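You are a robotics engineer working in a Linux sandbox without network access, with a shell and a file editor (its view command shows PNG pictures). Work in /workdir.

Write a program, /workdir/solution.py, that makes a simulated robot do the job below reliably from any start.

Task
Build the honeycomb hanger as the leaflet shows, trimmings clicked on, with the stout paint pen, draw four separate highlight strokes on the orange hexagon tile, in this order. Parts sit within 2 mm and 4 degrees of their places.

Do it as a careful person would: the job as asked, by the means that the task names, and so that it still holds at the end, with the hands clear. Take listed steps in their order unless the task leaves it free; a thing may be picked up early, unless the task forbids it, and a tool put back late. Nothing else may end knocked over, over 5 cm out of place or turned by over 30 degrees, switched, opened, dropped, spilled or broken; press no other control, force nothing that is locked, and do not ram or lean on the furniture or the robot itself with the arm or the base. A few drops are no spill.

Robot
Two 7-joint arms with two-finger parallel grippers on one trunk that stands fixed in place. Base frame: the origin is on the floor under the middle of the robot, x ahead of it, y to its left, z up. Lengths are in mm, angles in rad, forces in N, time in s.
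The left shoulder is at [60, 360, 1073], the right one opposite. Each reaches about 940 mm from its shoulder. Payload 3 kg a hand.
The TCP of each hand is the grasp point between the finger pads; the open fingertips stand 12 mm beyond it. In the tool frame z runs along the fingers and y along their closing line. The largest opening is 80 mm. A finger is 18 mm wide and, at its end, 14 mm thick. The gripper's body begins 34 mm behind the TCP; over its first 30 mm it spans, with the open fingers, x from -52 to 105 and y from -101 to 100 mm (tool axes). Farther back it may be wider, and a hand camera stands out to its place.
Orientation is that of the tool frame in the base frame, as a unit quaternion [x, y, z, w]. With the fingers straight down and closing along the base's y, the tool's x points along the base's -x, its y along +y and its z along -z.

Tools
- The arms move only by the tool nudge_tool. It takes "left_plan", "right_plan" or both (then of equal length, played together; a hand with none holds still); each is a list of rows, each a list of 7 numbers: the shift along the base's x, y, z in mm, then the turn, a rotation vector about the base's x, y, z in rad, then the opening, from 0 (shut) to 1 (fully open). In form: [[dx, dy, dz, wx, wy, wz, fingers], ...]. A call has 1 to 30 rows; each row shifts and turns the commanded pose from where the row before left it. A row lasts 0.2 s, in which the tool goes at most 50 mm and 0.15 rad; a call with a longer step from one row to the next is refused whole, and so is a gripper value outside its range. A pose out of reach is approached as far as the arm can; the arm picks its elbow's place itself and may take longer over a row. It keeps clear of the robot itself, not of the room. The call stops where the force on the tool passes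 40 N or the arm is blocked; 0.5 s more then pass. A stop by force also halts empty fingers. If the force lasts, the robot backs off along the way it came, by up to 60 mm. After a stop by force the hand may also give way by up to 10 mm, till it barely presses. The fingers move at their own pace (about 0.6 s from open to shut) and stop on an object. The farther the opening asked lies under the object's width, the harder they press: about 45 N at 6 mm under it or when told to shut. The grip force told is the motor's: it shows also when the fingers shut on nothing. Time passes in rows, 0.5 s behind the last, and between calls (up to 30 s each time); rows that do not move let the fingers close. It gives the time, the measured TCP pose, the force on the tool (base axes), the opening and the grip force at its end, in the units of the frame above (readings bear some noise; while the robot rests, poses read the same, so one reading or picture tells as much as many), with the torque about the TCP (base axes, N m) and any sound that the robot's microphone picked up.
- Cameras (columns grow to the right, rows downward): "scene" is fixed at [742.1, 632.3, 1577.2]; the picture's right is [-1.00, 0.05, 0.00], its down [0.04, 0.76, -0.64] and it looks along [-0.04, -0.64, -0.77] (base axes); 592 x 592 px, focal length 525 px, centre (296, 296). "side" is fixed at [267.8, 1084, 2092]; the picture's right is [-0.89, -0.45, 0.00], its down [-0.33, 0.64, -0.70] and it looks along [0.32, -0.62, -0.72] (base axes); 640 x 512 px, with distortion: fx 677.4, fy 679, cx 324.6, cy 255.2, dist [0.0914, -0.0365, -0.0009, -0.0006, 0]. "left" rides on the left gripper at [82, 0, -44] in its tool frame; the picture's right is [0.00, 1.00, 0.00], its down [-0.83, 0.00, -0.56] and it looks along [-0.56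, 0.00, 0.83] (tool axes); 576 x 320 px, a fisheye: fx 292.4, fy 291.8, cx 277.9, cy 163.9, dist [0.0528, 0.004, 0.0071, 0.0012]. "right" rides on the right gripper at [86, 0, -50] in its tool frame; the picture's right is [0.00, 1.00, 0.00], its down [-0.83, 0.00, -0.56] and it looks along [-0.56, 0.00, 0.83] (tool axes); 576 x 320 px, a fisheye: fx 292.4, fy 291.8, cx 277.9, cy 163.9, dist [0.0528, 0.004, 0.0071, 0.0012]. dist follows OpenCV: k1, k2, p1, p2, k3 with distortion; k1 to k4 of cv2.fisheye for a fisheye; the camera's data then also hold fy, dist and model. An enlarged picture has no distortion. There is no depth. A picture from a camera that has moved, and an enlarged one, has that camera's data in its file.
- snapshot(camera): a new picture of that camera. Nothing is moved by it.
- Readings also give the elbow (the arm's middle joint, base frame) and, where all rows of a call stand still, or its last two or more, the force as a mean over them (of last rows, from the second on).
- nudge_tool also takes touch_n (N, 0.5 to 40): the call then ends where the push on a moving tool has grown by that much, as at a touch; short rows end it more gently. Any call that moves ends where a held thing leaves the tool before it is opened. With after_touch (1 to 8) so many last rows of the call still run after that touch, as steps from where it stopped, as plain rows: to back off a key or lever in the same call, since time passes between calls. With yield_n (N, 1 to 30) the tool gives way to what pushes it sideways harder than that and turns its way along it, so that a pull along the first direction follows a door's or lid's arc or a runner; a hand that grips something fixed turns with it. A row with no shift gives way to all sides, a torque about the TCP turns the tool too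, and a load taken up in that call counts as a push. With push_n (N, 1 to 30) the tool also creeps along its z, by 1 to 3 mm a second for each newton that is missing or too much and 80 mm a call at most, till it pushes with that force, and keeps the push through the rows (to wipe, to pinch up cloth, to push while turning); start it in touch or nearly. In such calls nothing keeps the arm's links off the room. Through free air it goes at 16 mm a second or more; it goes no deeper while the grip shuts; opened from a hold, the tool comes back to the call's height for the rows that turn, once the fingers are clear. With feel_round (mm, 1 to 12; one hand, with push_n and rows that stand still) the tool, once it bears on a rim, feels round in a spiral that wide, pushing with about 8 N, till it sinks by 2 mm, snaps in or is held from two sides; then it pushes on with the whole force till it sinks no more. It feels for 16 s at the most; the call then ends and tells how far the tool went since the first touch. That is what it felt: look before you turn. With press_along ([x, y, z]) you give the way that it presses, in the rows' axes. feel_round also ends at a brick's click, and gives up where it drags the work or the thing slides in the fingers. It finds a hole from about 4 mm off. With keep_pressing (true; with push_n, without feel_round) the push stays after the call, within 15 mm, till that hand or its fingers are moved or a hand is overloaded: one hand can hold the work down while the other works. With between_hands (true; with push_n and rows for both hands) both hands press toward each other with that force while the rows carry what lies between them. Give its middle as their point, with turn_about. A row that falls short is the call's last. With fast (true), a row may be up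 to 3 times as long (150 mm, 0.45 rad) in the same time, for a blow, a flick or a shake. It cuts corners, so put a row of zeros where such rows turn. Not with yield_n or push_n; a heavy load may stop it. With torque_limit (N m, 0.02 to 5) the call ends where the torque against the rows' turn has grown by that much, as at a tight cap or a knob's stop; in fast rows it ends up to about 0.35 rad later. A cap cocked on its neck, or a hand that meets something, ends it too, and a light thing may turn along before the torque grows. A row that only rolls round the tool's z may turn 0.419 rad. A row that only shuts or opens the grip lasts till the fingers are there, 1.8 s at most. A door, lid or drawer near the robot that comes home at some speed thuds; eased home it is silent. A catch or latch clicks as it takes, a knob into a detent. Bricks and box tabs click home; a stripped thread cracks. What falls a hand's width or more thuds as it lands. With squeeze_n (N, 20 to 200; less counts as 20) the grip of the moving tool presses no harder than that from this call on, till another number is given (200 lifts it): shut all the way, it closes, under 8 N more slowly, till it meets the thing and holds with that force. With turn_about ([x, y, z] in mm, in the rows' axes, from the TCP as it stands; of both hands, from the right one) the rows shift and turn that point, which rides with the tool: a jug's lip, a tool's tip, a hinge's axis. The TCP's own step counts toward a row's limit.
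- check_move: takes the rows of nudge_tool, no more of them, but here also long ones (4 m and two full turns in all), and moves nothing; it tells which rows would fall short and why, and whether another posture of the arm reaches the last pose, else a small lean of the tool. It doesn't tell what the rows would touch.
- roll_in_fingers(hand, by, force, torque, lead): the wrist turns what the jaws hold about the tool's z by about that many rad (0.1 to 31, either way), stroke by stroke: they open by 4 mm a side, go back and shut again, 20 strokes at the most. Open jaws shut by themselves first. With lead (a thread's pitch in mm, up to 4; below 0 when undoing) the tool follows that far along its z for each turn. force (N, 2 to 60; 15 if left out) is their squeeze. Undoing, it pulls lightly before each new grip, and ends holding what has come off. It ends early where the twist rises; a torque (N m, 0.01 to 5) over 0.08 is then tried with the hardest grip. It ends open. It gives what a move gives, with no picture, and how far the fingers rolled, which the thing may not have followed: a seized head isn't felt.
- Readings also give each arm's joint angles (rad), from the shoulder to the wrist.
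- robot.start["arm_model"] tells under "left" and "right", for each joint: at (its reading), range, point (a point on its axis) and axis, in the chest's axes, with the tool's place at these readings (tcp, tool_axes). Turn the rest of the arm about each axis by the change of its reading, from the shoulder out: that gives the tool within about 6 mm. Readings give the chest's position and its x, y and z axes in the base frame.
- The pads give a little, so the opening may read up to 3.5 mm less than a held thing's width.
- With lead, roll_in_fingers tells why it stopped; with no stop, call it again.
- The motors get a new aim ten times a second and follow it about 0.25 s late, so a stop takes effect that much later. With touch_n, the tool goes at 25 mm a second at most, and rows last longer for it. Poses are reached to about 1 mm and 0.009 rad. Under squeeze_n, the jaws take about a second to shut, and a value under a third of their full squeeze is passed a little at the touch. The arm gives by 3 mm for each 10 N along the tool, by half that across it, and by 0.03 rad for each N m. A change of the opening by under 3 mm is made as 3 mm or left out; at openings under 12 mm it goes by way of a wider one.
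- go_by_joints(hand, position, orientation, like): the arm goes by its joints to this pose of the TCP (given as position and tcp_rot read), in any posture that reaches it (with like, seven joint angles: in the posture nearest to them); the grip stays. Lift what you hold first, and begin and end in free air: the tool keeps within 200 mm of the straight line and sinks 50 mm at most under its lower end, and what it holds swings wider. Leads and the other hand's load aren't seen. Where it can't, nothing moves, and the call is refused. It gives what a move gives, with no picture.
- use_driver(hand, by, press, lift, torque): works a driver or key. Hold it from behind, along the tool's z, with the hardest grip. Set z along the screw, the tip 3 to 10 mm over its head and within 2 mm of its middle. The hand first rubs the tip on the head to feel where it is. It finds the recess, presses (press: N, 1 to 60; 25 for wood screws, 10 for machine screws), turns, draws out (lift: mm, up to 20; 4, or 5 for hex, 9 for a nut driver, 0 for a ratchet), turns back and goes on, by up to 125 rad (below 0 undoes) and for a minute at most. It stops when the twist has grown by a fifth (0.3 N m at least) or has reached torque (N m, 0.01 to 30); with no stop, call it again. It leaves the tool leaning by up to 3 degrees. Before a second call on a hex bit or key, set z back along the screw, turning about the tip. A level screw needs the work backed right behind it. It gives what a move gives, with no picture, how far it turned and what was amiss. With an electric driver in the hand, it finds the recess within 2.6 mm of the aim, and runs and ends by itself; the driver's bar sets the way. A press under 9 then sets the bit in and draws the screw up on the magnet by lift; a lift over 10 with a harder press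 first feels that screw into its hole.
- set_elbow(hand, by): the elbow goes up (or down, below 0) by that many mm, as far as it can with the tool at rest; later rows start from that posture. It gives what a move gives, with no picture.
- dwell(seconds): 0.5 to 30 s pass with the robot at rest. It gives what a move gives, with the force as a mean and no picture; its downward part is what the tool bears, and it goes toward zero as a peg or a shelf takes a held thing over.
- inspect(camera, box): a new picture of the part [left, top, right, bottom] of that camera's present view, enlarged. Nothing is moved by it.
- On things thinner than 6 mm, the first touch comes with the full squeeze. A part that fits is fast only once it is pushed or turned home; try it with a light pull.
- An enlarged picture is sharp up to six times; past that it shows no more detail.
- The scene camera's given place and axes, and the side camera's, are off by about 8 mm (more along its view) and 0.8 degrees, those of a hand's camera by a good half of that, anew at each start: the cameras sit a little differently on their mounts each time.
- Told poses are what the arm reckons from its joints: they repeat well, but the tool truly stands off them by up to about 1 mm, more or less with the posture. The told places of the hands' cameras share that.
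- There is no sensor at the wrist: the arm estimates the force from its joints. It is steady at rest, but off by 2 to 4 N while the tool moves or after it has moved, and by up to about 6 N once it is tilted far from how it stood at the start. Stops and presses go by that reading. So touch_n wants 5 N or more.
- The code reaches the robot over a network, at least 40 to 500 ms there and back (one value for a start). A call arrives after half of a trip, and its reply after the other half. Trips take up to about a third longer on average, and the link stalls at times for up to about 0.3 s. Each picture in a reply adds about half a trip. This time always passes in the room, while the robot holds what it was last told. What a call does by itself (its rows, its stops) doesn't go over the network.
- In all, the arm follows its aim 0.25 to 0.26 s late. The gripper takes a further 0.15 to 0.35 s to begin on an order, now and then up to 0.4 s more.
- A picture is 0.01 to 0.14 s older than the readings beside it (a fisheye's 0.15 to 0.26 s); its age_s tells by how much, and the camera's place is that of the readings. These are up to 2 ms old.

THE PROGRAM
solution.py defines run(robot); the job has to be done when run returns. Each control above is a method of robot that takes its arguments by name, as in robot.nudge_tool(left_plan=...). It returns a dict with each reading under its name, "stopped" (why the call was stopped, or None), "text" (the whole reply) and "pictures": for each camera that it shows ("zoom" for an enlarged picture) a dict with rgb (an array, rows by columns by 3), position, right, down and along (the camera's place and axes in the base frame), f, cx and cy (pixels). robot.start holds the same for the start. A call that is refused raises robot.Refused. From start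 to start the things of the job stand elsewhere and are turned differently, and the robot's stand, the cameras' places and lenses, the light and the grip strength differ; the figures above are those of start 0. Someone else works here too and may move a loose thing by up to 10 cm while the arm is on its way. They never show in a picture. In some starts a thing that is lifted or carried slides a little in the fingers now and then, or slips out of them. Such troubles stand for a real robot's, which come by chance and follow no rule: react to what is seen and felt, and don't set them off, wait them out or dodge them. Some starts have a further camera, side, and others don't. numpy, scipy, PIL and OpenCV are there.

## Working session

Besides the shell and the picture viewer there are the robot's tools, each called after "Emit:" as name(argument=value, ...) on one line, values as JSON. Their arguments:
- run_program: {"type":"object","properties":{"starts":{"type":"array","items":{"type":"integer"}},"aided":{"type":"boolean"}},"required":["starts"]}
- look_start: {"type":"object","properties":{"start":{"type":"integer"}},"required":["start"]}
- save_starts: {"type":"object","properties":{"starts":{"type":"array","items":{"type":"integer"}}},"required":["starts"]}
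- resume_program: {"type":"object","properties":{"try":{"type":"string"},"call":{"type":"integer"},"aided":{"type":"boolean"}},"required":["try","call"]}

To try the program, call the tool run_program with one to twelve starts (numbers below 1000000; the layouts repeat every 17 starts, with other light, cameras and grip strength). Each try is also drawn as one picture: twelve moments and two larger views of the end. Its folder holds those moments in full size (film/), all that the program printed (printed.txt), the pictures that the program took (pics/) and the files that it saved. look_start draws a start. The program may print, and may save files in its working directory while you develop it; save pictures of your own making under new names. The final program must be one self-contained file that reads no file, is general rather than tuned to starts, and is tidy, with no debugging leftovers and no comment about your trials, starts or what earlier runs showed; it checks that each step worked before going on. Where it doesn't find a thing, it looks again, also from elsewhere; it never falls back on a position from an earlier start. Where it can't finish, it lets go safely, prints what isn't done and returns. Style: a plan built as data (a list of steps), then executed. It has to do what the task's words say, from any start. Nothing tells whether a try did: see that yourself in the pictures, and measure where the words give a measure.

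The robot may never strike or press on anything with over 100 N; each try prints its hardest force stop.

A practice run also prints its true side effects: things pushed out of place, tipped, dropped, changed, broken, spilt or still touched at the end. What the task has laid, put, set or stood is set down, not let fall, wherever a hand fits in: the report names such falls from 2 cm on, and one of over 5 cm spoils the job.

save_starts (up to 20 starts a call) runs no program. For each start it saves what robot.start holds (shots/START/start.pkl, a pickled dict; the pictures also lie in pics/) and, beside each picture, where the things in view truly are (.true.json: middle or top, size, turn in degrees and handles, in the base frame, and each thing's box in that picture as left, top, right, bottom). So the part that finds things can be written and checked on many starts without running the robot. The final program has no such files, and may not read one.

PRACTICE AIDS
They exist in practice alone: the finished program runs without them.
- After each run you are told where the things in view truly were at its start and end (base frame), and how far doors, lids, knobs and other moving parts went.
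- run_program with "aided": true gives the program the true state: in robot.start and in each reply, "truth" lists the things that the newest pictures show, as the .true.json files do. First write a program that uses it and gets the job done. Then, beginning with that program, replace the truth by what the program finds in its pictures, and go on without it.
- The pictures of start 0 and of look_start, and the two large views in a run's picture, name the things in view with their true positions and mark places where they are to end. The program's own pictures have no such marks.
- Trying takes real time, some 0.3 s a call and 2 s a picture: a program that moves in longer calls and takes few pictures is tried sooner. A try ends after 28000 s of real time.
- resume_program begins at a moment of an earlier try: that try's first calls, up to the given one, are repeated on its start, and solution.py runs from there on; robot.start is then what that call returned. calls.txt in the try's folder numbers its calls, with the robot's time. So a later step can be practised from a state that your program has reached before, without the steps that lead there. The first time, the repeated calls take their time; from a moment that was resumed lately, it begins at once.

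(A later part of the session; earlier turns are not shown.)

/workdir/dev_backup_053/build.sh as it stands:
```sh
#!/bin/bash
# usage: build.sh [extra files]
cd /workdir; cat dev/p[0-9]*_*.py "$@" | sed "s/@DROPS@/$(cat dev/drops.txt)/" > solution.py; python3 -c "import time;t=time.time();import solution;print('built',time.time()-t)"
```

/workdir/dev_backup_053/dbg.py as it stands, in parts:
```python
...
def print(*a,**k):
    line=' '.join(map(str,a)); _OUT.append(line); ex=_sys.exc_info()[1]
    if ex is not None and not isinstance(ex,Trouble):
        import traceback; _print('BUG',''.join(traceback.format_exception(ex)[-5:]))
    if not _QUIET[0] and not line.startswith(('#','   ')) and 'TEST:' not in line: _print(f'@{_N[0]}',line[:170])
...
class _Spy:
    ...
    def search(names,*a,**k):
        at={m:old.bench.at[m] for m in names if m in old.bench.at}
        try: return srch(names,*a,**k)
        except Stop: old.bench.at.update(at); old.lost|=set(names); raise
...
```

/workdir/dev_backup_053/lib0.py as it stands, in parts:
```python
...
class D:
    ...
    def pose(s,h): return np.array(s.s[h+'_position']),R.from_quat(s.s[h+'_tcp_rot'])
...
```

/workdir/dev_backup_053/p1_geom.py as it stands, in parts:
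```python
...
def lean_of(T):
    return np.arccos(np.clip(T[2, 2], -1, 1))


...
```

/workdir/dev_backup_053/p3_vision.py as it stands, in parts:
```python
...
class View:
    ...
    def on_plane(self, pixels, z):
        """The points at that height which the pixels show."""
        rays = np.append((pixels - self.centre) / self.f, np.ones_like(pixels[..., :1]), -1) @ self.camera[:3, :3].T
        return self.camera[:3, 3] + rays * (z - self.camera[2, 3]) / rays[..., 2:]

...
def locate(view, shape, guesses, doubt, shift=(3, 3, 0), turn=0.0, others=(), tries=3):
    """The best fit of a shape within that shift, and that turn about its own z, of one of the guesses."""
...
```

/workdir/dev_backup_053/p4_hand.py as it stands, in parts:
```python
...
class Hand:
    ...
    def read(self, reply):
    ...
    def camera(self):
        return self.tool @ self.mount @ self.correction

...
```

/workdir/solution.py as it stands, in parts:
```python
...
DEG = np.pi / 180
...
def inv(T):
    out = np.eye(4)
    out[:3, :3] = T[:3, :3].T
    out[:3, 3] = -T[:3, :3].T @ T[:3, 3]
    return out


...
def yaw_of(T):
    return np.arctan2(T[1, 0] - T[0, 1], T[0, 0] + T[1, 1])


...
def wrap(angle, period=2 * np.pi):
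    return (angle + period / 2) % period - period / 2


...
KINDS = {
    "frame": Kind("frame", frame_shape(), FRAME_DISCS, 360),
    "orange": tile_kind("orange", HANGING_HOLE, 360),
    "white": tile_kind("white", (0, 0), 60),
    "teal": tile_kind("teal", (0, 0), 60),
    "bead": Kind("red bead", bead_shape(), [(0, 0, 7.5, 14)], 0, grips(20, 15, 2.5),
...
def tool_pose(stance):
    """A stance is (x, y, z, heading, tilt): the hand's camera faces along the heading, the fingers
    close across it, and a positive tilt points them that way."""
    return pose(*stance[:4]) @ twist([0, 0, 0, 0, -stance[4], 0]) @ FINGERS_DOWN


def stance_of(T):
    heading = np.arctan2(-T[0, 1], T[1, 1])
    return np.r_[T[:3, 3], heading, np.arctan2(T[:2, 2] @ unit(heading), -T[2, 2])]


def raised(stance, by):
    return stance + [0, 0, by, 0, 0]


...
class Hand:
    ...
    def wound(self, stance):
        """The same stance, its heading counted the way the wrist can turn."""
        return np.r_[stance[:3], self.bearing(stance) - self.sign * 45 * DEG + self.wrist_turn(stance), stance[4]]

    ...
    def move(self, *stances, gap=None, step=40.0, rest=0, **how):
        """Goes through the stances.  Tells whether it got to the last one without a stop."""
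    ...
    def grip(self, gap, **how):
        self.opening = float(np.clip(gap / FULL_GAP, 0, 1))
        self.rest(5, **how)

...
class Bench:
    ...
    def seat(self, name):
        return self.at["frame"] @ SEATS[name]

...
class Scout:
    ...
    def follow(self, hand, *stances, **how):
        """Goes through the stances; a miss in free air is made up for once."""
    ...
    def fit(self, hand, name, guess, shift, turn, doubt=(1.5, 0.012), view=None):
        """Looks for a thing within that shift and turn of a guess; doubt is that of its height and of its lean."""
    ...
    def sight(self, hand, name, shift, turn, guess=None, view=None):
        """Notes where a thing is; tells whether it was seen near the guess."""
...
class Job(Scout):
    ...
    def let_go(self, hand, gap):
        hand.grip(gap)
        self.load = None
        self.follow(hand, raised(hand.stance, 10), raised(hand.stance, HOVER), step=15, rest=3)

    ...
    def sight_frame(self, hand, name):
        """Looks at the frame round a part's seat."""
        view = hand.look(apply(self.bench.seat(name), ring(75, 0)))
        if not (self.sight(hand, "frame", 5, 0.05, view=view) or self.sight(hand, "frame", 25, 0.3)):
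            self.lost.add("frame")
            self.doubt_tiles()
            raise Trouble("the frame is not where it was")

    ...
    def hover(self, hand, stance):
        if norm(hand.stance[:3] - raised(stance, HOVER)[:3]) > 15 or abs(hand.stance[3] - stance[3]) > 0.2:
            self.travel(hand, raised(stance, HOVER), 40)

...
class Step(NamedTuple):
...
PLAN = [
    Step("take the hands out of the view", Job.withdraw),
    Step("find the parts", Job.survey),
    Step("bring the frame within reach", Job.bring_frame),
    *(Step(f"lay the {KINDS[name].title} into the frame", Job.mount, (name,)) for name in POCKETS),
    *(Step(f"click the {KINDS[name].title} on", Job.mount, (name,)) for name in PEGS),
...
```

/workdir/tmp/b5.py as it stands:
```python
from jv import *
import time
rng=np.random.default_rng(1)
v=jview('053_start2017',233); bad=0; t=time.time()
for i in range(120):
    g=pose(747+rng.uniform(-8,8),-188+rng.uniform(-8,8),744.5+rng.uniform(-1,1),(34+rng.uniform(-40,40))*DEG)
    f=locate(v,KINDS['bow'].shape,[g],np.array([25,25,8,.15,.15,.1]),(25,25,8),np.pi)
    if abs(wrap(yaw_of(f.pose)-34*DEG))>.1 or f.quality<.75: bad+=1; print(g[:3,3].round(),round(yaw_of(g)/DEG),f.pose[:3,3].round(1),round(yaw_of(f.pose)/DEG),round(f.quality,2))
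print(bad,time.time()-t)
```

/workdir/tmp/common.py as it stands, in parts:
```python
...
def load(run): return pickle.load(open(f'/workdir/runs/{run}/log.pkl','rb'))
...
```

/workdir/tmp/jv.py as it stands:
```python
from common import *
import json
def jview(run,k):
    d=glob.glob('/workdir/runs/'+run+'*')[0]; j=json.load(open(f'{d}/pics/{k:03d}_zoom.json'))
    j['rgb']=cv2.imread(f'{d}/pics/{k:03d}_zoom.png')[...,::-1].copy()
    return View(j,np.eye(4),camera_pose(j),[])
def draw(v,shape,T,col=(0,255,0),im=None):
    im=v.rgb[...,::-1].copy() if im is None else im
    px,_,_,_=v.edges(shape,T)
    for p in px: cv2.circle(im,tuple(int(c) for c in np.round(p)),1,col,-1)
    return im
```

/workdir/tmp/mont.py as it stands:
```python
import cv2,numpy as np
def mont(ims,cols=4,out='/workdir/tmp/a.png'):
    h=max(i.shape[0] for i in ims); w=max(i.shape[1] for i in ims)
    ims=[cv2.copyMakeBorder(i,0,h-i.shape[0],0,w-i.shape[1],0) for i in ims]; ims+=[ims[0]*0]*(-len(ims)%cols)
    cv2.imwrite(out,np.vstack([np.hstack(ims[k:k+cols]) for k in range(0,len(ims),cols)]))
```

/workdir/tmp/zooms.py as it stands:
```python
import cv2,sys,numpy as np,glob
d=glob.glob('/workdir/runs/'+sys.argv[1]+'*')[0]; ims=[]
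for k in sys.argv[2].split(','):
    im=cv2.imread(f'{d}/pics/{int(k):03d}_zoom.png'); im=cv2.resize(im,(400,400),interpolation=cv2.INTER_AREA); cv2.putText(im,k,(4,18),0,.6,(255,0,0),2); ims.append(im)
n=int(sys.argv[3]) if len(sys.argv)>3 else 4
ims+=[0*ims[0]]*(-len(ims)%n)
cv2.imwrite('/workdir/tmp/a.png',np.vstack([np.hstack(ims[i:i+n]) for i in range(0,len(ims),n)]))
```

View /workdir/tmp/a.png

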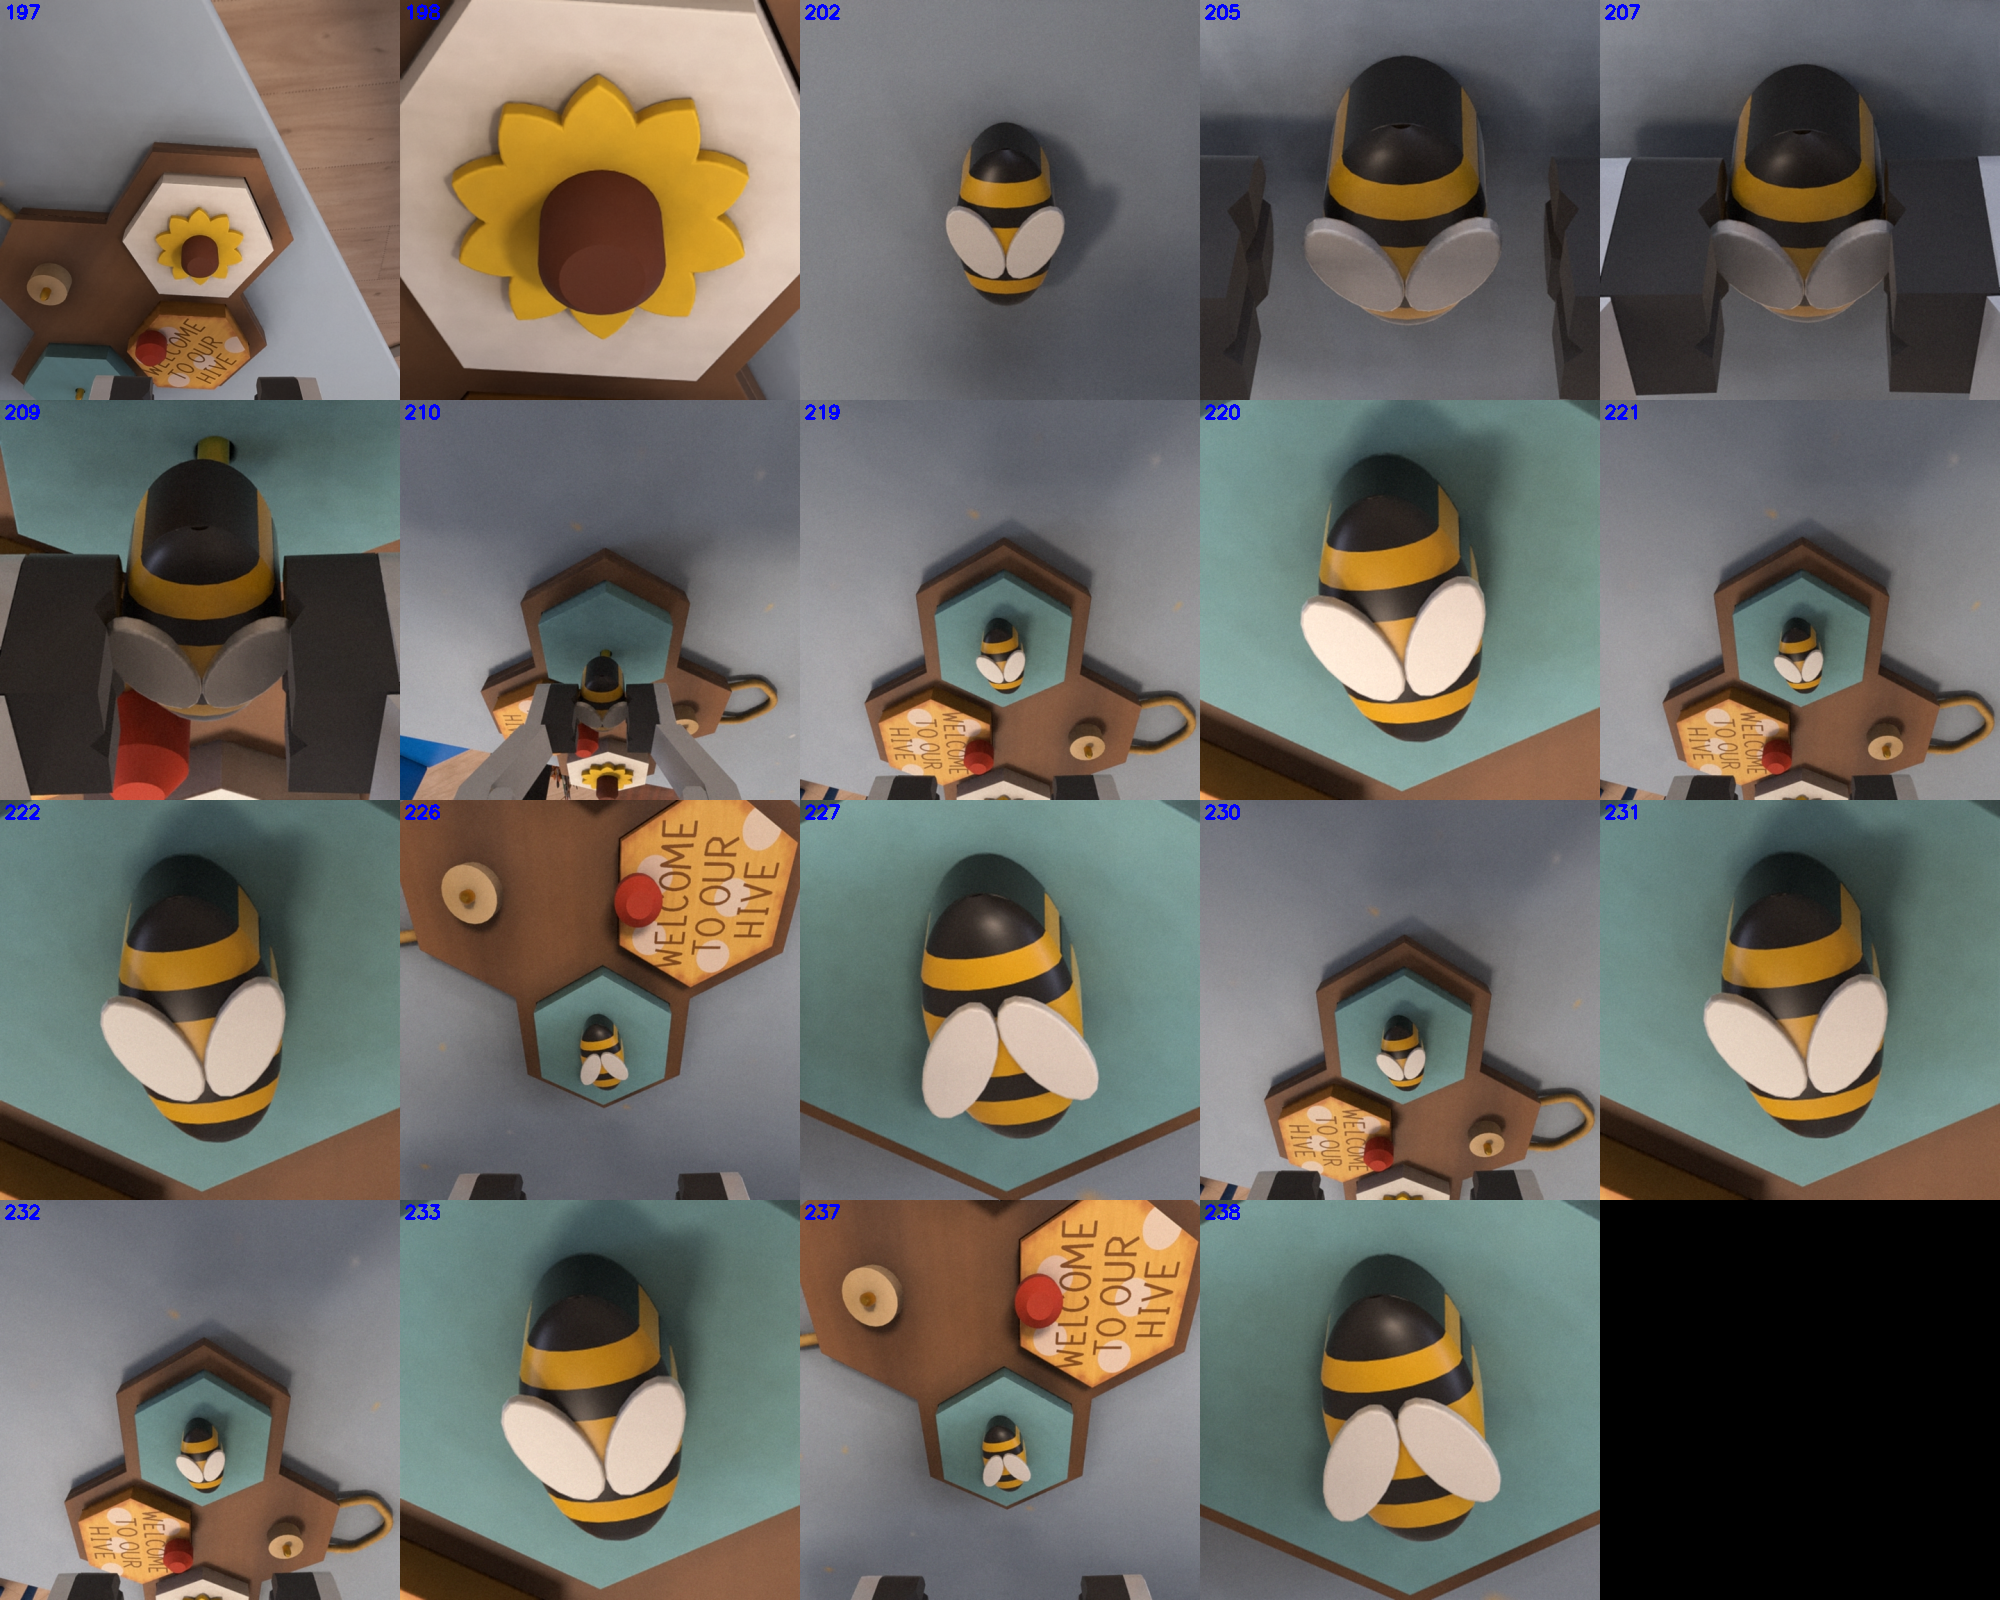

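```bash
cd /workdir; sed -n 196,214p runs/053_start2019/calls.txt; cat tmp/clicks.py; cat > tmp/yawmiss.py <<'E'
from common import *
import re
for d in sorted(glob.glob('/workdir/runs/04[3-9]*')+glob.glob('/workdir/runs/05[0-24]*')):
    if not os.path.exists(d+'/debug.txt'): continue
    lines=open(d+'/debug.txt').read().split('\n'); out=[]; fy=None; snap=None
    for l in lines:
        m=re.search(r' frame q(\S+) .*yaw(\S+) ',l)
        if m: fy=float(m[2])
        if 'snap' in l or 'click' in l and l.startswith('#'): snap=re.search(r't\d+ (\S+)',l)[1]
        m=re.search(r'seated\S* . (bee|bow|sunflower) q(\S+) n0 \[(.*)\] yaw(\S+) lean(\S+)',l)
        if m:
            p=36 if m[1]=='sunflower' else 360
            out.append(f"{m[1][:3]}{'*' if snap and 'press' in snap else '+' if snap else ' '}{(float(m[4])-fy+p/2)%p-p/2:+.1f}")
        if 'measure_load' in l: snap=None
    print(os.path.basename(d)[:14].ljust(14),' '.join(out))
E
cd tmp; python3 yawmiss.py
```

```text
196 343.8 s inspect
197 344.3 s inspect
198 344.7 s inspect
199 345.1 s inspect
200 346.5 s nudge_tool
201 353.0 s nudge_tool
202 353.2 s inspect
203 353.7 s inspect
204 355.6 s nudge_tool
205 362.1 s nudge_tool
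206 362.3 s inspect
207 362.8 s inspect
208 363.2 s inspect
209 363.7 s inspect
210 365.1 s nudge_tool
211 371.6 s nudge_tool
212 371.8 s inspect
213 372.3 s inspect
214 374.4 s nudge_tool
import glob,re,sys
for d in sorted(sum((glob.glob('/workdir/runs/'+a+'*') for a in sys.argv[1:]),[])):
    out=[]; name=None; fy=None
    for l in open(d+'/debug.txt'):
        m=re.search(r'measure_load<line_up<thread . (\w+)',l)
        if m and m[1]!=name: name=m[1]; out.append('|'+name+':') if name not in('orange','white','teal') else 0
        m=re.search(r' frame q\S+ n\d+ \[.*?\] yaw(\S+)',l)
        if m: fy=float(m[1])
        if name in('orange','white','teal',None): continue
        m=re.search(r"lower<(thread|place|press_home).*touch_n': (\d+)",l)
        if m: out.append(m[2]+('*' if 'snap' in l or 'click' in l else ''))
        m=re.search(r'seated<mount\S* . (\w+) q\S+ n\d+ \[.*?\] yaw(\S+)',l)
        if m and m[1]!='bead': P=36 if m[1]=='sunflower' else 360; out.append('(%.1f)'%((float(m[2])-fy+P/2)%P-P/2))
    print(d[-11:],' '.join(out))
043_start68    sun++0.8 bee +2.3 bee*+2.4 bow -0.2 bow*-0.3
043_start69    sun+-0.1 bee +0.1 bee*+0.3 bow +0.4 bow*+0.4
043_start70    sun +0.8 sun*+0.8 bee -0.4 bee*-0.3 bow +0.6 bow*+0.6
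043_start71    sun -0.6 sun*-0.5 bee -0.1 bee*-0.2 bow -0.1 bow*-0.2
043_start72    sun -0.6 sun*-0.5 bee +0.2 bee*+0.4 bow +1.2 bow*+1.8
043_start73    sun++0.6 bee +0.3 bee*+0.3 bow -0.7 bow*-0.9
043_start74    sun++0.5 bee +0.0 bee*-0.1 bow +3.2 bow +0.8 bow*+0.7
043_start75    sun +0.2 sun*+0.2 bee -1.4 bee*-1.6 bow +0.5 bow*+0.5
043_start77    sun -0.6 sun*-0.8 bee -0.2 bee*-0.2 bow +0.3 bow*+1.0
043_start78    sun -1.0 sun*-0.9 bee +0.2 bee*+0.2 bow +0.2 bow*+0.1
043_start79    sun +0.1 sun*+0.2 bee -0.1 bee*-0.2 bow +0.1 bow*+0.2
043_start80    sun -0.1 sun*-0.1 bee -0.1 bee*-0.2 bow +0.4 bow*+0.4
044_start1001  sun+-0.2 bee +1.4 bee*+1.4 bow+-0.4
044_start1002  sun++0.3 bee -0.1 bee*-0.1 bow +0.6 bow*+0.6
044_start1003  sun -0.1 sun*-0.1 bee -0.4 bee*-0.3 bow +1.3 bow*+1.3
044_start1004  sun +1.1 sun*+1.1 bee -0.1 bee*-0.1 bow +0.7 bow*+0.8
044_start1005  sun +0.6 sun*+0.5 bee +0.6 bee*+0.5 bow +1.1 bow*+1.1
044_start1006  sun+-0.5 bee +0.3 bee*+0.3 bow+-0.9
044_start1007  sun++0.8 bee -0.2 bee*-0.2 bow +0.5 bow*+0.5
044_start1008  sun +2.5 sun -0.2 sun*+0.1 bee +3.0 bee +0.2 bee*+0.2 bow +0.1 bow*-0.2
044_start1009  sun++0.2 bee +0.3 bee*+0.3 bow +0.3 bow*+0.4
044_start1010  sun++1.7 bee -0.3 bee*-0.6 bow +0.6 bow*+0.5
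044_start1011  sun+-0.9 bee -1.3 bee*-1.1 bow -0.3 bow*-0.3
044_start1012  sun+-1.0 bee -0.2 bee*-0.2 bow++0.4
046_start2003  sun +0.2 sun*+0.1 bee -0.2 bee*-0.4 bow -0.4 bow*-0.3
047_start3000  sun++0.0 bee -0.6 bee*-0.9 bow +0.1 bow*+0.0
047_start3001  sun -1.3 sun*-1.5 bee +0.4 bee*+0.4 bow -1.5 bow*-1.5
047_start3002  sun +1.5 sun*+1.4 bee++0.6 bow -0.5 bow*-0.4
047_start3003  sun -0.4 sun*+0.0 bee++0.0 bow +0.2 bow*+0.1
047_start3004  sun +0.0 sun*+0.1 bee -0.3 bee*-0.3 bow -0.1 bow*-0.1
047_start3005  sun +0.1 sun*+0.2 bee -0.1 bee*-0.2 bow -0.6 bow*-0.5
048_start3006  sun +0.4 sun*+0.5 bee +0.1 bee*-0.1 bow +0.1 bow*+0.0
048_start3007  sun +0.4 sun*+0.6
048_start3008  sun +0.3 sun*+0.3 bee +1.4 bee*+1.3 bow +0.1 bow*+0.1
048_start3009  sun +0.0 sun*+0.2 bee -0.1 bee*-0.1 bow +0.2 bow*+0.2
048_start3010  sun++0.0 bee -0.5 bee*-0.5 bow -0.4 bow*-0.6
048_start3011  sun +1.0 sun*+0.9 bee -0.1 bee*-0.2 bow +0.3 bow*+0.5
048_start3012  sun+-0.1 bee +0.1 bee*+0.1 bow +0.4 bow*+0.5
048_start3013  sun +0.7 sun*+0.6 bee -0.1 bee*+0.0 bow -0.1 bow*+0.2
048_start3014  
048_start3015  sun +0.3 sun*+0.4 bee +0.1 bee*+0.1 bow +0.2 bow*+0.3
048_start3016  sun++0.7 bee -0.6 bee*-0.6 bow -0.7 bow*-0.6
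049_start3000  sun++0.2 bee -0.5 bee*-0.6 bow -0.2 bow*-0.5
049_start3001  sun +0.6 sun*+0.5 bee +0.2 bee*+0.2 bow -0.7 bow*-0.6
051_start3002  sun -1.5 sun*-1.7 bee -0.2 bee*-0.2 bow +0.4 bow*+0.3
051_start3003  sun -0.1 sun*-0.2 bee +0.2 bee*+0.2 bow +0.5 bow*+0.6
051_start3004  sun +0.0 sun*-0.1 bee +0.0 bee*+0.0 bow -0.2 bow*-0.1
051_start3005  sun -1.3 sun*-1.3 bee +0.6 bee*+0.6 bow +0.3 bow*+0.3
052_start3003  sun -0.3 sun*-0.4 bee +1.6 bee*+0.7 bow +1.0 bow*+0.9
052_start3005  sun -0.7 sun*-0.7 bee +1.0 bee*+0.9 bow +0.0 bow*+0.0
052_start3006  sun +0.8 sun*+0.9
052_start3008  sun +0.3 sun*+0.4 bee +0.5 bee*+0.5 bow +0.1 bow*+0.2
054_start2017  sun +0.4 sun*+0.7 bee +0.0 bee*-0.2 bow +1.2 bow*+1.2
054_start2019  sun+-1.1 bee +0.5 bee*+0.5 bow +0.5 bow*+0.4
054_start2022  sun++0.2 bee +0.3 bee*+0.1 bow +0.1 bow*+0.2
```

```bash
cd /workdir; sed -n 150,196p runs/053_start2019/calls.txt | paste - - -; ls runs/053_start2019/film; grep -n "bee" runs/054_start2019/debug.txt | tail -12; grep -n -A16 "measure_load<line_up<thread l bee\|measure_load<line_up<thread r bee" runs/054_start2019/debug.txt | cut -c1-220
```

```text
150 264.9 s nudge_tool	151 265.1 s inspect	152 266.4 s nudge_tool
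153 268.9 s nudge_tool	154 269.1 s inspect	155 271.4 s nudge_tool
156 271.6 s inspect	157 277.4 s nudge_tool	158 277.6 s inspect
159 278.0 s inspect	160 279.3 s nudge_tool	161 280.6 s nudge_tool
162 282.2 s nudge_tool	163 285.2 s nudge_tool	164 287.1 s nudge_tool
165 289.0 s nudge_tool	166 289.2 s inspect	167 289.6 s inspect
168 293.6 s nudge_tool	169 297.6 s nudge_tool	170 297.7 s inspect
171 299.0 s nudge_tool	172 301.5 s nudge_tool	173 301.7 s inspect
174 304.0 s nudge_tool	175 304.2 s inspect	176 309.2 s nudge_tool
177 309.4 s inspect	178 309.8 s inspect	179 311.2 s nudge_tool
180 312.7 s nudge_tool	181 314.0 s nudge_tool	182 316.8 s nudge_tool
183 320.9 s nudge_tool	184 323.0 s nudge_tool	185 324.9 s nudge_tool
186 325.1 s inspect	187 325.6 s inspect	188 326.1 s inspect
189 326.5 s inspect	190 327.9 s nudge_tool	191 334.4 s nudge_tool
192 334.6 s inspect	193 335.1 s inspect	194 337.1 s nudge_tool
195 343.6 s nudge_tool	196 343.8 s inspect	
00_0s.png
01_28s.png
02_48s.png
03_76s.png
04_92s.png
05_122s.png
06_153s.png
07_197s.png
08_235s.png
09_298s.png
10_353s.png
11_415s.png
208:#202 L74 sight<take<shift l bee q0.97 n0 [856.2 266.4 749.7] yaw-65.4 lean89.6 d0.9 err(fwd,left,up) [ 7.21  0.56 12.67] 8.6 0.2s
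214:#208 L75 FALLEN find_again<shift<_logged_shift l bee at [760. 275. 749.] mid [760.1 275.3 748.9] yaw-66 lean90 true ([760.0, 277.0, 749.0], -74.0, 90, [737.0, 760.0]) 30.1s
215:   MOVE bee left heading-164 Grip(heading=4.71238898038469, width=np.float64(32.0), tips=4.3, x=0.0, y=0.0, tilt=0.3490658503988659, rough=True, bite=5.0) lift32 -> [760.   275.   740.16]
218:#211 L76 sight<take<shift l bee q0.96 n0 [753.6 273.8 749.6] yaw-65.5 lean89.7 d1.2 err(fwd,left,up) [ 7.04  1.26 12.63] 8.5 0.3s
221:#214 L77 sight<take<shift l bee q0.91 n0 [753.6 273.9 749.6] yaw-65.7 lean90.1 d1.0 err(fwd,left,up) [ 7.    1.13 12.61] 8.3 0.2s
227:#220 L78 FALLEN find_again<shift<_logged_shift l bee at [767. 279. 750.] mid [763.7 279.2 748.3] yaw-58 lean0 true ([763.0, 281.0, 747.0], -58.0, 0, [740.0, 755.0]) 0.6s
230:#223 L79 sight<take<fetch l bee q0.96 n0 [763.6 280.3 741. ] yaw-58.0 lean0.4 d1.1 err(fwd,left,up) [0.9  0.15 1.01] 0.0 0.3s
233:#226 L80 sight<take<fetch l bee q0.97 n0 [763.6 280.3 741.1] yaw-57.8 lean0.5 d0.1 err(fwd,left,up) [0.92 0.13 1.12] 0.2 0.2s
235:#228 L81 measure_load<take_up<_slide_up l bee q0.98 n0 [763.7 280.3 741.2] yaw-58.3 lean0.1 d0.1 err(fwd,left,up) [ 0.41 -0.62  1.17] -0.3 0.1s
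237:#230 L82 measure_load<line_up<thread l bee q0.98 n0 [704.8  43.  777.2] yaw-157.3 lean0.3 d0.3 err(fwd,left,up) [-0.34  1.23  1.17] -0.3 0.1s
248:#240 L85 seated<secure<mount l bee q0.98 n0 [705.7  42.9 763. ] yaw-155.9 lean0.5 d1.1 err(fwd,left,up) [-0.21  1.31  2.02] 0.1 0.2s
255:#247 L87 seated<secure<mount l bee q0.98 n0 [705.9  42.8 761.8] yaw-155.8 lean0.3 d1.2 err(fwd,left,up) [-0.34  1.45  1.79] 0.2 0.1s
237:#230 L82 measure_load<line_up<thread l bee q0.98 n0 [704.8  43.  777.2] yaw-157.3 lean0.3 d0.3 err(fwd,left,up) [-0.34  1.23  1.17] -0.3 0.1s
238-#231 L83 sight<sight_frame<line_up l frame q0.93 n0 [651.6  19.4 740.6] yaw-156.2 lean0.1 d0.7 err(fwd,left,up) [0.05 1.36 0.6 ] -0.2 0.1s
239-#232 t477 approach<_approach<thread l 2r  -> [706.1  43.6 791.5] [-155.6    0.4] gap 17.4 42 F [0.  1.1 0.7]  
240-#233 t479 approach<_approach<thread l 4r  -> [705.8  43.6 788.5] [-155.     0.3] gap 17.4 43 F [0.2 1.3 1.1]  
241-#234 t480 approach<_approach<thread l 4r  -> [705.1  43.1 785.2] [-155.     0.3] gap 17.4 43 F [0.4 1.5 0.6]  
242-   approach miss [-0.56 -0.05 -0.33] [ 0.3 -0.1] held [ 0.01 -0.02 16.43]
243-#235 t483 lower<thread<wrapped l 14r {'touch_n': 8} -> [706.   42.9 779.1] [-155.6    0.2] gap 17.4 43 F [0.2 0.9 1.1] TOUCH 
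244-#236 t487 lower<place<secure l 26r {'touch_n': 15} -> [706.5  42.9 779.2] [-155.6    0.7] gap 17.4 42 F [0.3 0.3 1.1] TOUCH 
245-#237 t489 grip<let_go<place l 5r  -> [705.2  43.5 778. ] [-155.6    0.7] gap 30.4 0 F [0.1 0.  1. ]  
246-#238 t491 let_go<place<secure l 6r  -> [705.7  43.2 844.2] [-155.6    0.7] gap 30.4 0 F [ 0.6 -0.1 -1. ]  
247-#239 L84 sight<sight_frame<seated l frame q0.95 n0 [651.4  19.1 740.5] yaw-156.4 lean0.4 d0.4 err(fwd,left,up) [-0.5   1.95  0.55] -0.4 0.1s
248-#240 L85 seated<secure<mount l bee q0.98 n0 [705.7  42.9 763. ] yaw-155.9 lean0.5 d1.1 err(fwd,left,up) [-0.21  1.31  2.02] 0.1 0.2s
249-#241 t494 press_home<secure<mount l 2r  -> [705.4  42.7 807. ] [-155.    -0.1] gap 0.0 29 F [ 0.2  0.5 -0.2]  
250-#242 t495 press_home<secure<mount l 3r  -> [705.4  42.1 792.3] [-155.6   -0.1] gap 0.0 30 F [0.5 0.4 0.6]  
251-#243 t500 lower<press_home<secure l 30r {'touch_n': 32} -> [706.6  41.6 787.7] [-155.6   -0.1] gap 0.0 29 F [0.8 0.7 2.5] TOUCH heard: snap
252-#244 t502 press_home<secure<mount l 4r  -> [704.3  43.5 806.6] [-155.     0.4] gap 0.0 29 F [ 0.7  0.4 -1.1]  
253-#245 t503 press_home<secure<mount l 2r  -> [704.2  44.2 841.2] [-155.     0.7] gap 40.0 0 F [ 0.8  0.3 -0.6]  
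```

```bash
cd /workdir
cat > dev/x_turn.py <<'E'

def _exp(self):
    for name in ('bee','sunflower'):
        hand, stance = self.placed[name]
        for by in (10, -10):
            self.hover(hand, stance); self.sight_frame(hand, name)
            f = self.fit(hand, name, self.bench.seat(name), 4, 0.3, (0.6, 0.03))
            print('BEFORE', name, yaw_of(f.pose)/DEG, 'frame', yaw_of(self.bench.at['frame'])/DEG, self.bench.at['frame'][:3,3])
            s = stance + [0,0,0,wrap(yaw_of(f.pose)-yaw_of(self.bench.seat(name)), KINDS[name].period),0]
            self.follow(hand, raised(s, 30), gap=30, rest=3); hand.move(s, step=4, rest=3, touch_n=10); hand.grip(0)
            for k in range(4):
                s = s + [0,0,0,by*DEG/4,0]; hand.move(s, rest=3)
                r = self.robot.dwell(seconds=0.5); print('TORQUE', r[hand.side+'_wrist_torque'], r[hand.side+'_finger_gap'], r.get('heard'))
            self.let_go(hand, 30); self.sight(hand, 'frame', 25, 0.3)
            f = self.fit(hand, name, self.bench.seat(name), 4, 0.3, (0.6, 0.03))
            print('AFTER', name, yaw_of(f.pose)/DEG, 'frame', yaw_of(self.bench.at['frame'])/DEG, self.bench.at['frame'][:3,3])
            stance = hand.wound(stance_of(self.bench.seat(name) @ inv(f.pose) @ tool_pose(s)))
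            stance = np.r_[self.bench.seat(name)[:2,3], s[2], stance[3], 0]
PLAN[9:] = [Step('exp', _exp)]
E
grep -n "bee\b" runs/054_start2019/debug.txt | tail -1; echo "054_start2019 247" > dev/resume.txt; dev/build.sh dev/dbg.py dev/x_turn.py; python3 -c "
import solution; print([s.text for s in solution.PLAN])"
```

```text
255:#247 L87 seated<secure<mount l bee q0.98 n0 [705.9  42.8 761.8] yaw-155.8 lean0.3 d1.2 err(fwd,left,up) [-0.34  1.45  1.79] 0.2 0.1s
built 0.5343854427337646
['take the hands out of the view', 'find the parts', 'bring the frame within reach', 'lay the orange tile into the frame', 'lay the white tile into the frame', 'lay the teal tile into the frame', 'click the red bead on', 'click the sunflower on', 'click the bee on', 'exp']
```

Emit:
resume_program(try="054_start2019", call=247, aided=true)

```text
start 2019: the program ran to its end; ended at 634 s after 72 calls; force stops 0; side effects: none; picture: runs/055_start2019/film.png
truly, at the start (base frame, mm): honeycomb frame middle [742.0, 99.0, 753.0], turned -157.0 degrees; teal hexagon tile middle [884.0, -133.0, 747.0], turned 80.0 degrees; orange hexagon tile middle [772.0, 361.0, 747.0], turned 2.0 degrees; white hexagon tile middle [661.0, 413.0, 747.0], turned -1.0 degrees; red bead middle [665.0, 279.0, 747.0], turned 123.0 degrees; small sunflower middle [673.0, -347.0, 747.0], turned 15.0 degrees; gingham bow middle [733.0, -123.0, 748.0], turned 79.0 degrees; resin bee middle [804.0, 261.0, 747.0], turned -51.0 degrees; stout paint pen middle [764.0, -249.0, 811.0], turned -80.0 degrees; pen stand middle [763.0, -250.0, 763.0], turned -80.0 degrees
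truly, at the end (base frame, mm): honeycomb frame middle [657.0, 4.0, 753.0], turned -154.0 degrees; teal hexagon tile middle [702.0, 47.0, 753.0], turned 86.0 degrees; orange hexagon tile middle [634.0, 51.0, 753.0], turned -154.0 degrees; white hexagon tile middle [596.0, -5.0, 753.0], turned -34.0 degrees; red bead middle [644.0, 32.0, 767.0], turned 130.0 degrees; small sunflower middle [596.0, -4.0, 768.0], turned 23.0 degrees; gingham bow middle [733.0, -123.0, 748.0], turned 79.0 degrees; resin bee middle [702.0, 47.0, 768.0], turned -154.0 degrees; stout paint pen middle [764.0, -249.0, 812.0], turned -80.0 degrees
@249 BEFORE bee -155.82933568062884 frame -156.3520120151682 [651.62  19.01 740.64]
@254 TORQUE [-0.09, -0.1, -0.24] 17.4 None
@256 TORQUE [-0.08, -0.09, -0.09] 17.4 None
@258 TORQUE [-0.07, -0.08, -0.05] 17.4 None
@260 TORQUE [0.02, -0.01, 0.0] 17.4 None
@264 AFTER bee -146.1333169132705 frame -146.62476452453217 [655.66   9.86 740.67]
@266 BEFORE bee -146.0232603062143 frame -146.68281186254345 [655.64   9.88 740.64]
@271 TORQUE [-0.1, 0.15, -0.01] 17.4 None
@273 TORQUE [0.06, 0.07, 0.03] 17.4 None
@275 TORQUE [0.07, 0.09, -0.01] 17.4 None
@277 TORQUE [-0.08, 0.03, 0.02] 17.4 None
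@281 AFTER bee -156.11144176554302 frame -156.69322584050119 [650.21  19.47 740.77]
@285 BEFORE sunflower -157.57566545692083 frame -156.4308357003648 [649.95  19.75 740.35]
@290 TORQUE [-0.09, -0.03, 0.04] 13.6 None
@292 TORQUE [-0.3, -0.02, 0.1] 13.6 None
@294 TORQUE [-0.14, 0.09, -0.01] 13.6 None
@296 TORQUE [-0.16, 0.11, -0.03] 13.6 None
@300 AFTER sunflower -147.12301129305266 frame -148.80067346793297 [646.87  25.55 740.31]
@302 BEFORE sunflower -147.1189225960365 frame -148.7396336388729 [646.8   25.41 740.37]
@307 TORQUE [-0.04, 0.05, 0.1] 13.8 None
@309 TORQUE [0.13, 0.03, -0.09] 13.8 None
@311 TORQUE [-0.1, 0.24, -0.08] 13.6 None
@313 TORQUE [0.01, 0.11, -0.04] 13.6 None
@317 AFTER sunflower -157.33113195835688 frame -154.38731290963224 [649.07  20.54 740.51]
@319 done
```

```bash
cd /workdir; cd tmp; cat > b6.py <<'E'
from jv import *
d=glob.glob('/workdir/runs/053_start2019')[0]
j=json.load(open(d+'/pics/000_left.json')); print({k:j[k] for k in j if k not in('dist',)})
ims=[]
for k,z,yaw in ((205,742,-51),(207,742,-51),(209,777,-157)):
    v=jview('053_start2019',k); c=v.on_plane(np.array([288,300.]),z+8)
    f=locate(v,KINDS['bee'].shape,[pose(c[0],c[1],z,yaw*DEG)],np.array([8,8,8,.05,.05,.1]),(8,8,8),.2)
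    R=pose(yaw=-yaw*DEG)[:3,:3]
    print(k,f.pose[:3,3].round(1),(yaw_of(f.pose)/DEG).round(1),(lean_of(f.pose)/DEG).round(1),round(f.quality,2),'from camera',(R@(f.pose[:3,3]-v.camera[:3,3])).round(1)); ims.append(draw(v,KINDS['bee'].shape,f.pose))
cv2.imwrite('a.png',np.hstack(ims))
E
python3 b6.py; cd ..; python3 tmp/clicks.py 043 044 047 048 051 052 054 | sed 's/([^)]*)//g' | tr '|' '\n' | grep -E "^(bead|sunflower|bee|bow):" | sed 's/  */ /g; s/ $//' | sort | uniq -c; grep -h -A0 "lower<\(thread\|place\)" runs/04[34]*/debug.txt | grep -o "gap [0-9.]* [0-9]*" | wc -l
```

```text
{'position': [419.9, 273.2, 1119.8], 'right': [0.0004, 1.0, 0.0014], 'down': [0.8261, -0.0011, 0.5636], 'along': [0.5636, 0.0009, -0.8261], 'f': 292.4, 'cx': 277.9, 'cy': 163.9, 'fy': 291.8, 'model': 'fisheye', 'age_s': 0.231}
205 [797.7 261.6 742.5] -50.7 0.1 0.97 from camera [ 80.9  -3.8 -66.2]
207 [797.6 261.7 742.7] -50.9 0.3 0.96 from camera [ 80.9  -3.7 -65.9]
209 [707.3  48.9 778.6] -156.4 0.7 0.94 from camera [ 80.9  -2.3 -65.8]
     31 bead: 8 15 32*
     20 bead: 8 15*
      1 bead: 8 8 8 8 8 8 8 8 8 8 8 8 8 8 8 8 8 8 8 8 8 8 8 8 8 8 8 8 8 8 8 8
     42 bee: 8 15 32*
      1 bee: 8 15 8 15 32*
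      2 bee: 8 15*
      4 bee: 8 8 15 32*
     43 bow: 8 15 32*
      1 bow: 8 15 8 15 32*
      1 bow: 8 15*
      2 bow: 8 8 15 32*
      2 bow: 8*
     32 sunflower: 8 15 32*
      1 sunflower: 8 15 8 15 32*
     18 sunflower: 8 15*
283
```

```bash
cd /workdir; cat runs/053_start2022/printed.txt; ls runs/053_start2022/pics | grep zoom.png | sed 's/_zoom.png//' | tr '\n' ' '; python3 tmp/zooms.py 053_start2022 $(ls runs/053_start2022/pics | grep zoom.png | sed 's/_zoom.png//' | awk '$1>=196 && $1<=260' | head -20| paste -sd,) 5
```

```text
click the bow on: the bow could not be taken
click the bow on: the bow could not be taken
click the bow on: the bow could not be taken
click the bow on: the bow could not be taken
click the bow on: the bow could not be taken
not done: click the bow on; draw stroke 1; draw stroke 2; draw stroke 3; draw stroke 4; put the pen back; put the pen stand back
005 006 007 008 009 010 011 013 014 017 021 022 023 024 025 028 032 035 043 047 050 053 056 057 065 066 070 074 076 079 080 088 089 093 097 099 103 104 112 113 117 120 123 125 126 136 137 144 145 148 152 154 156 157 167 168 171 175 177 179 180 189 190 197 198 201 205 211 214 217 218 221 222 225 226 229 230 233 234 
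```

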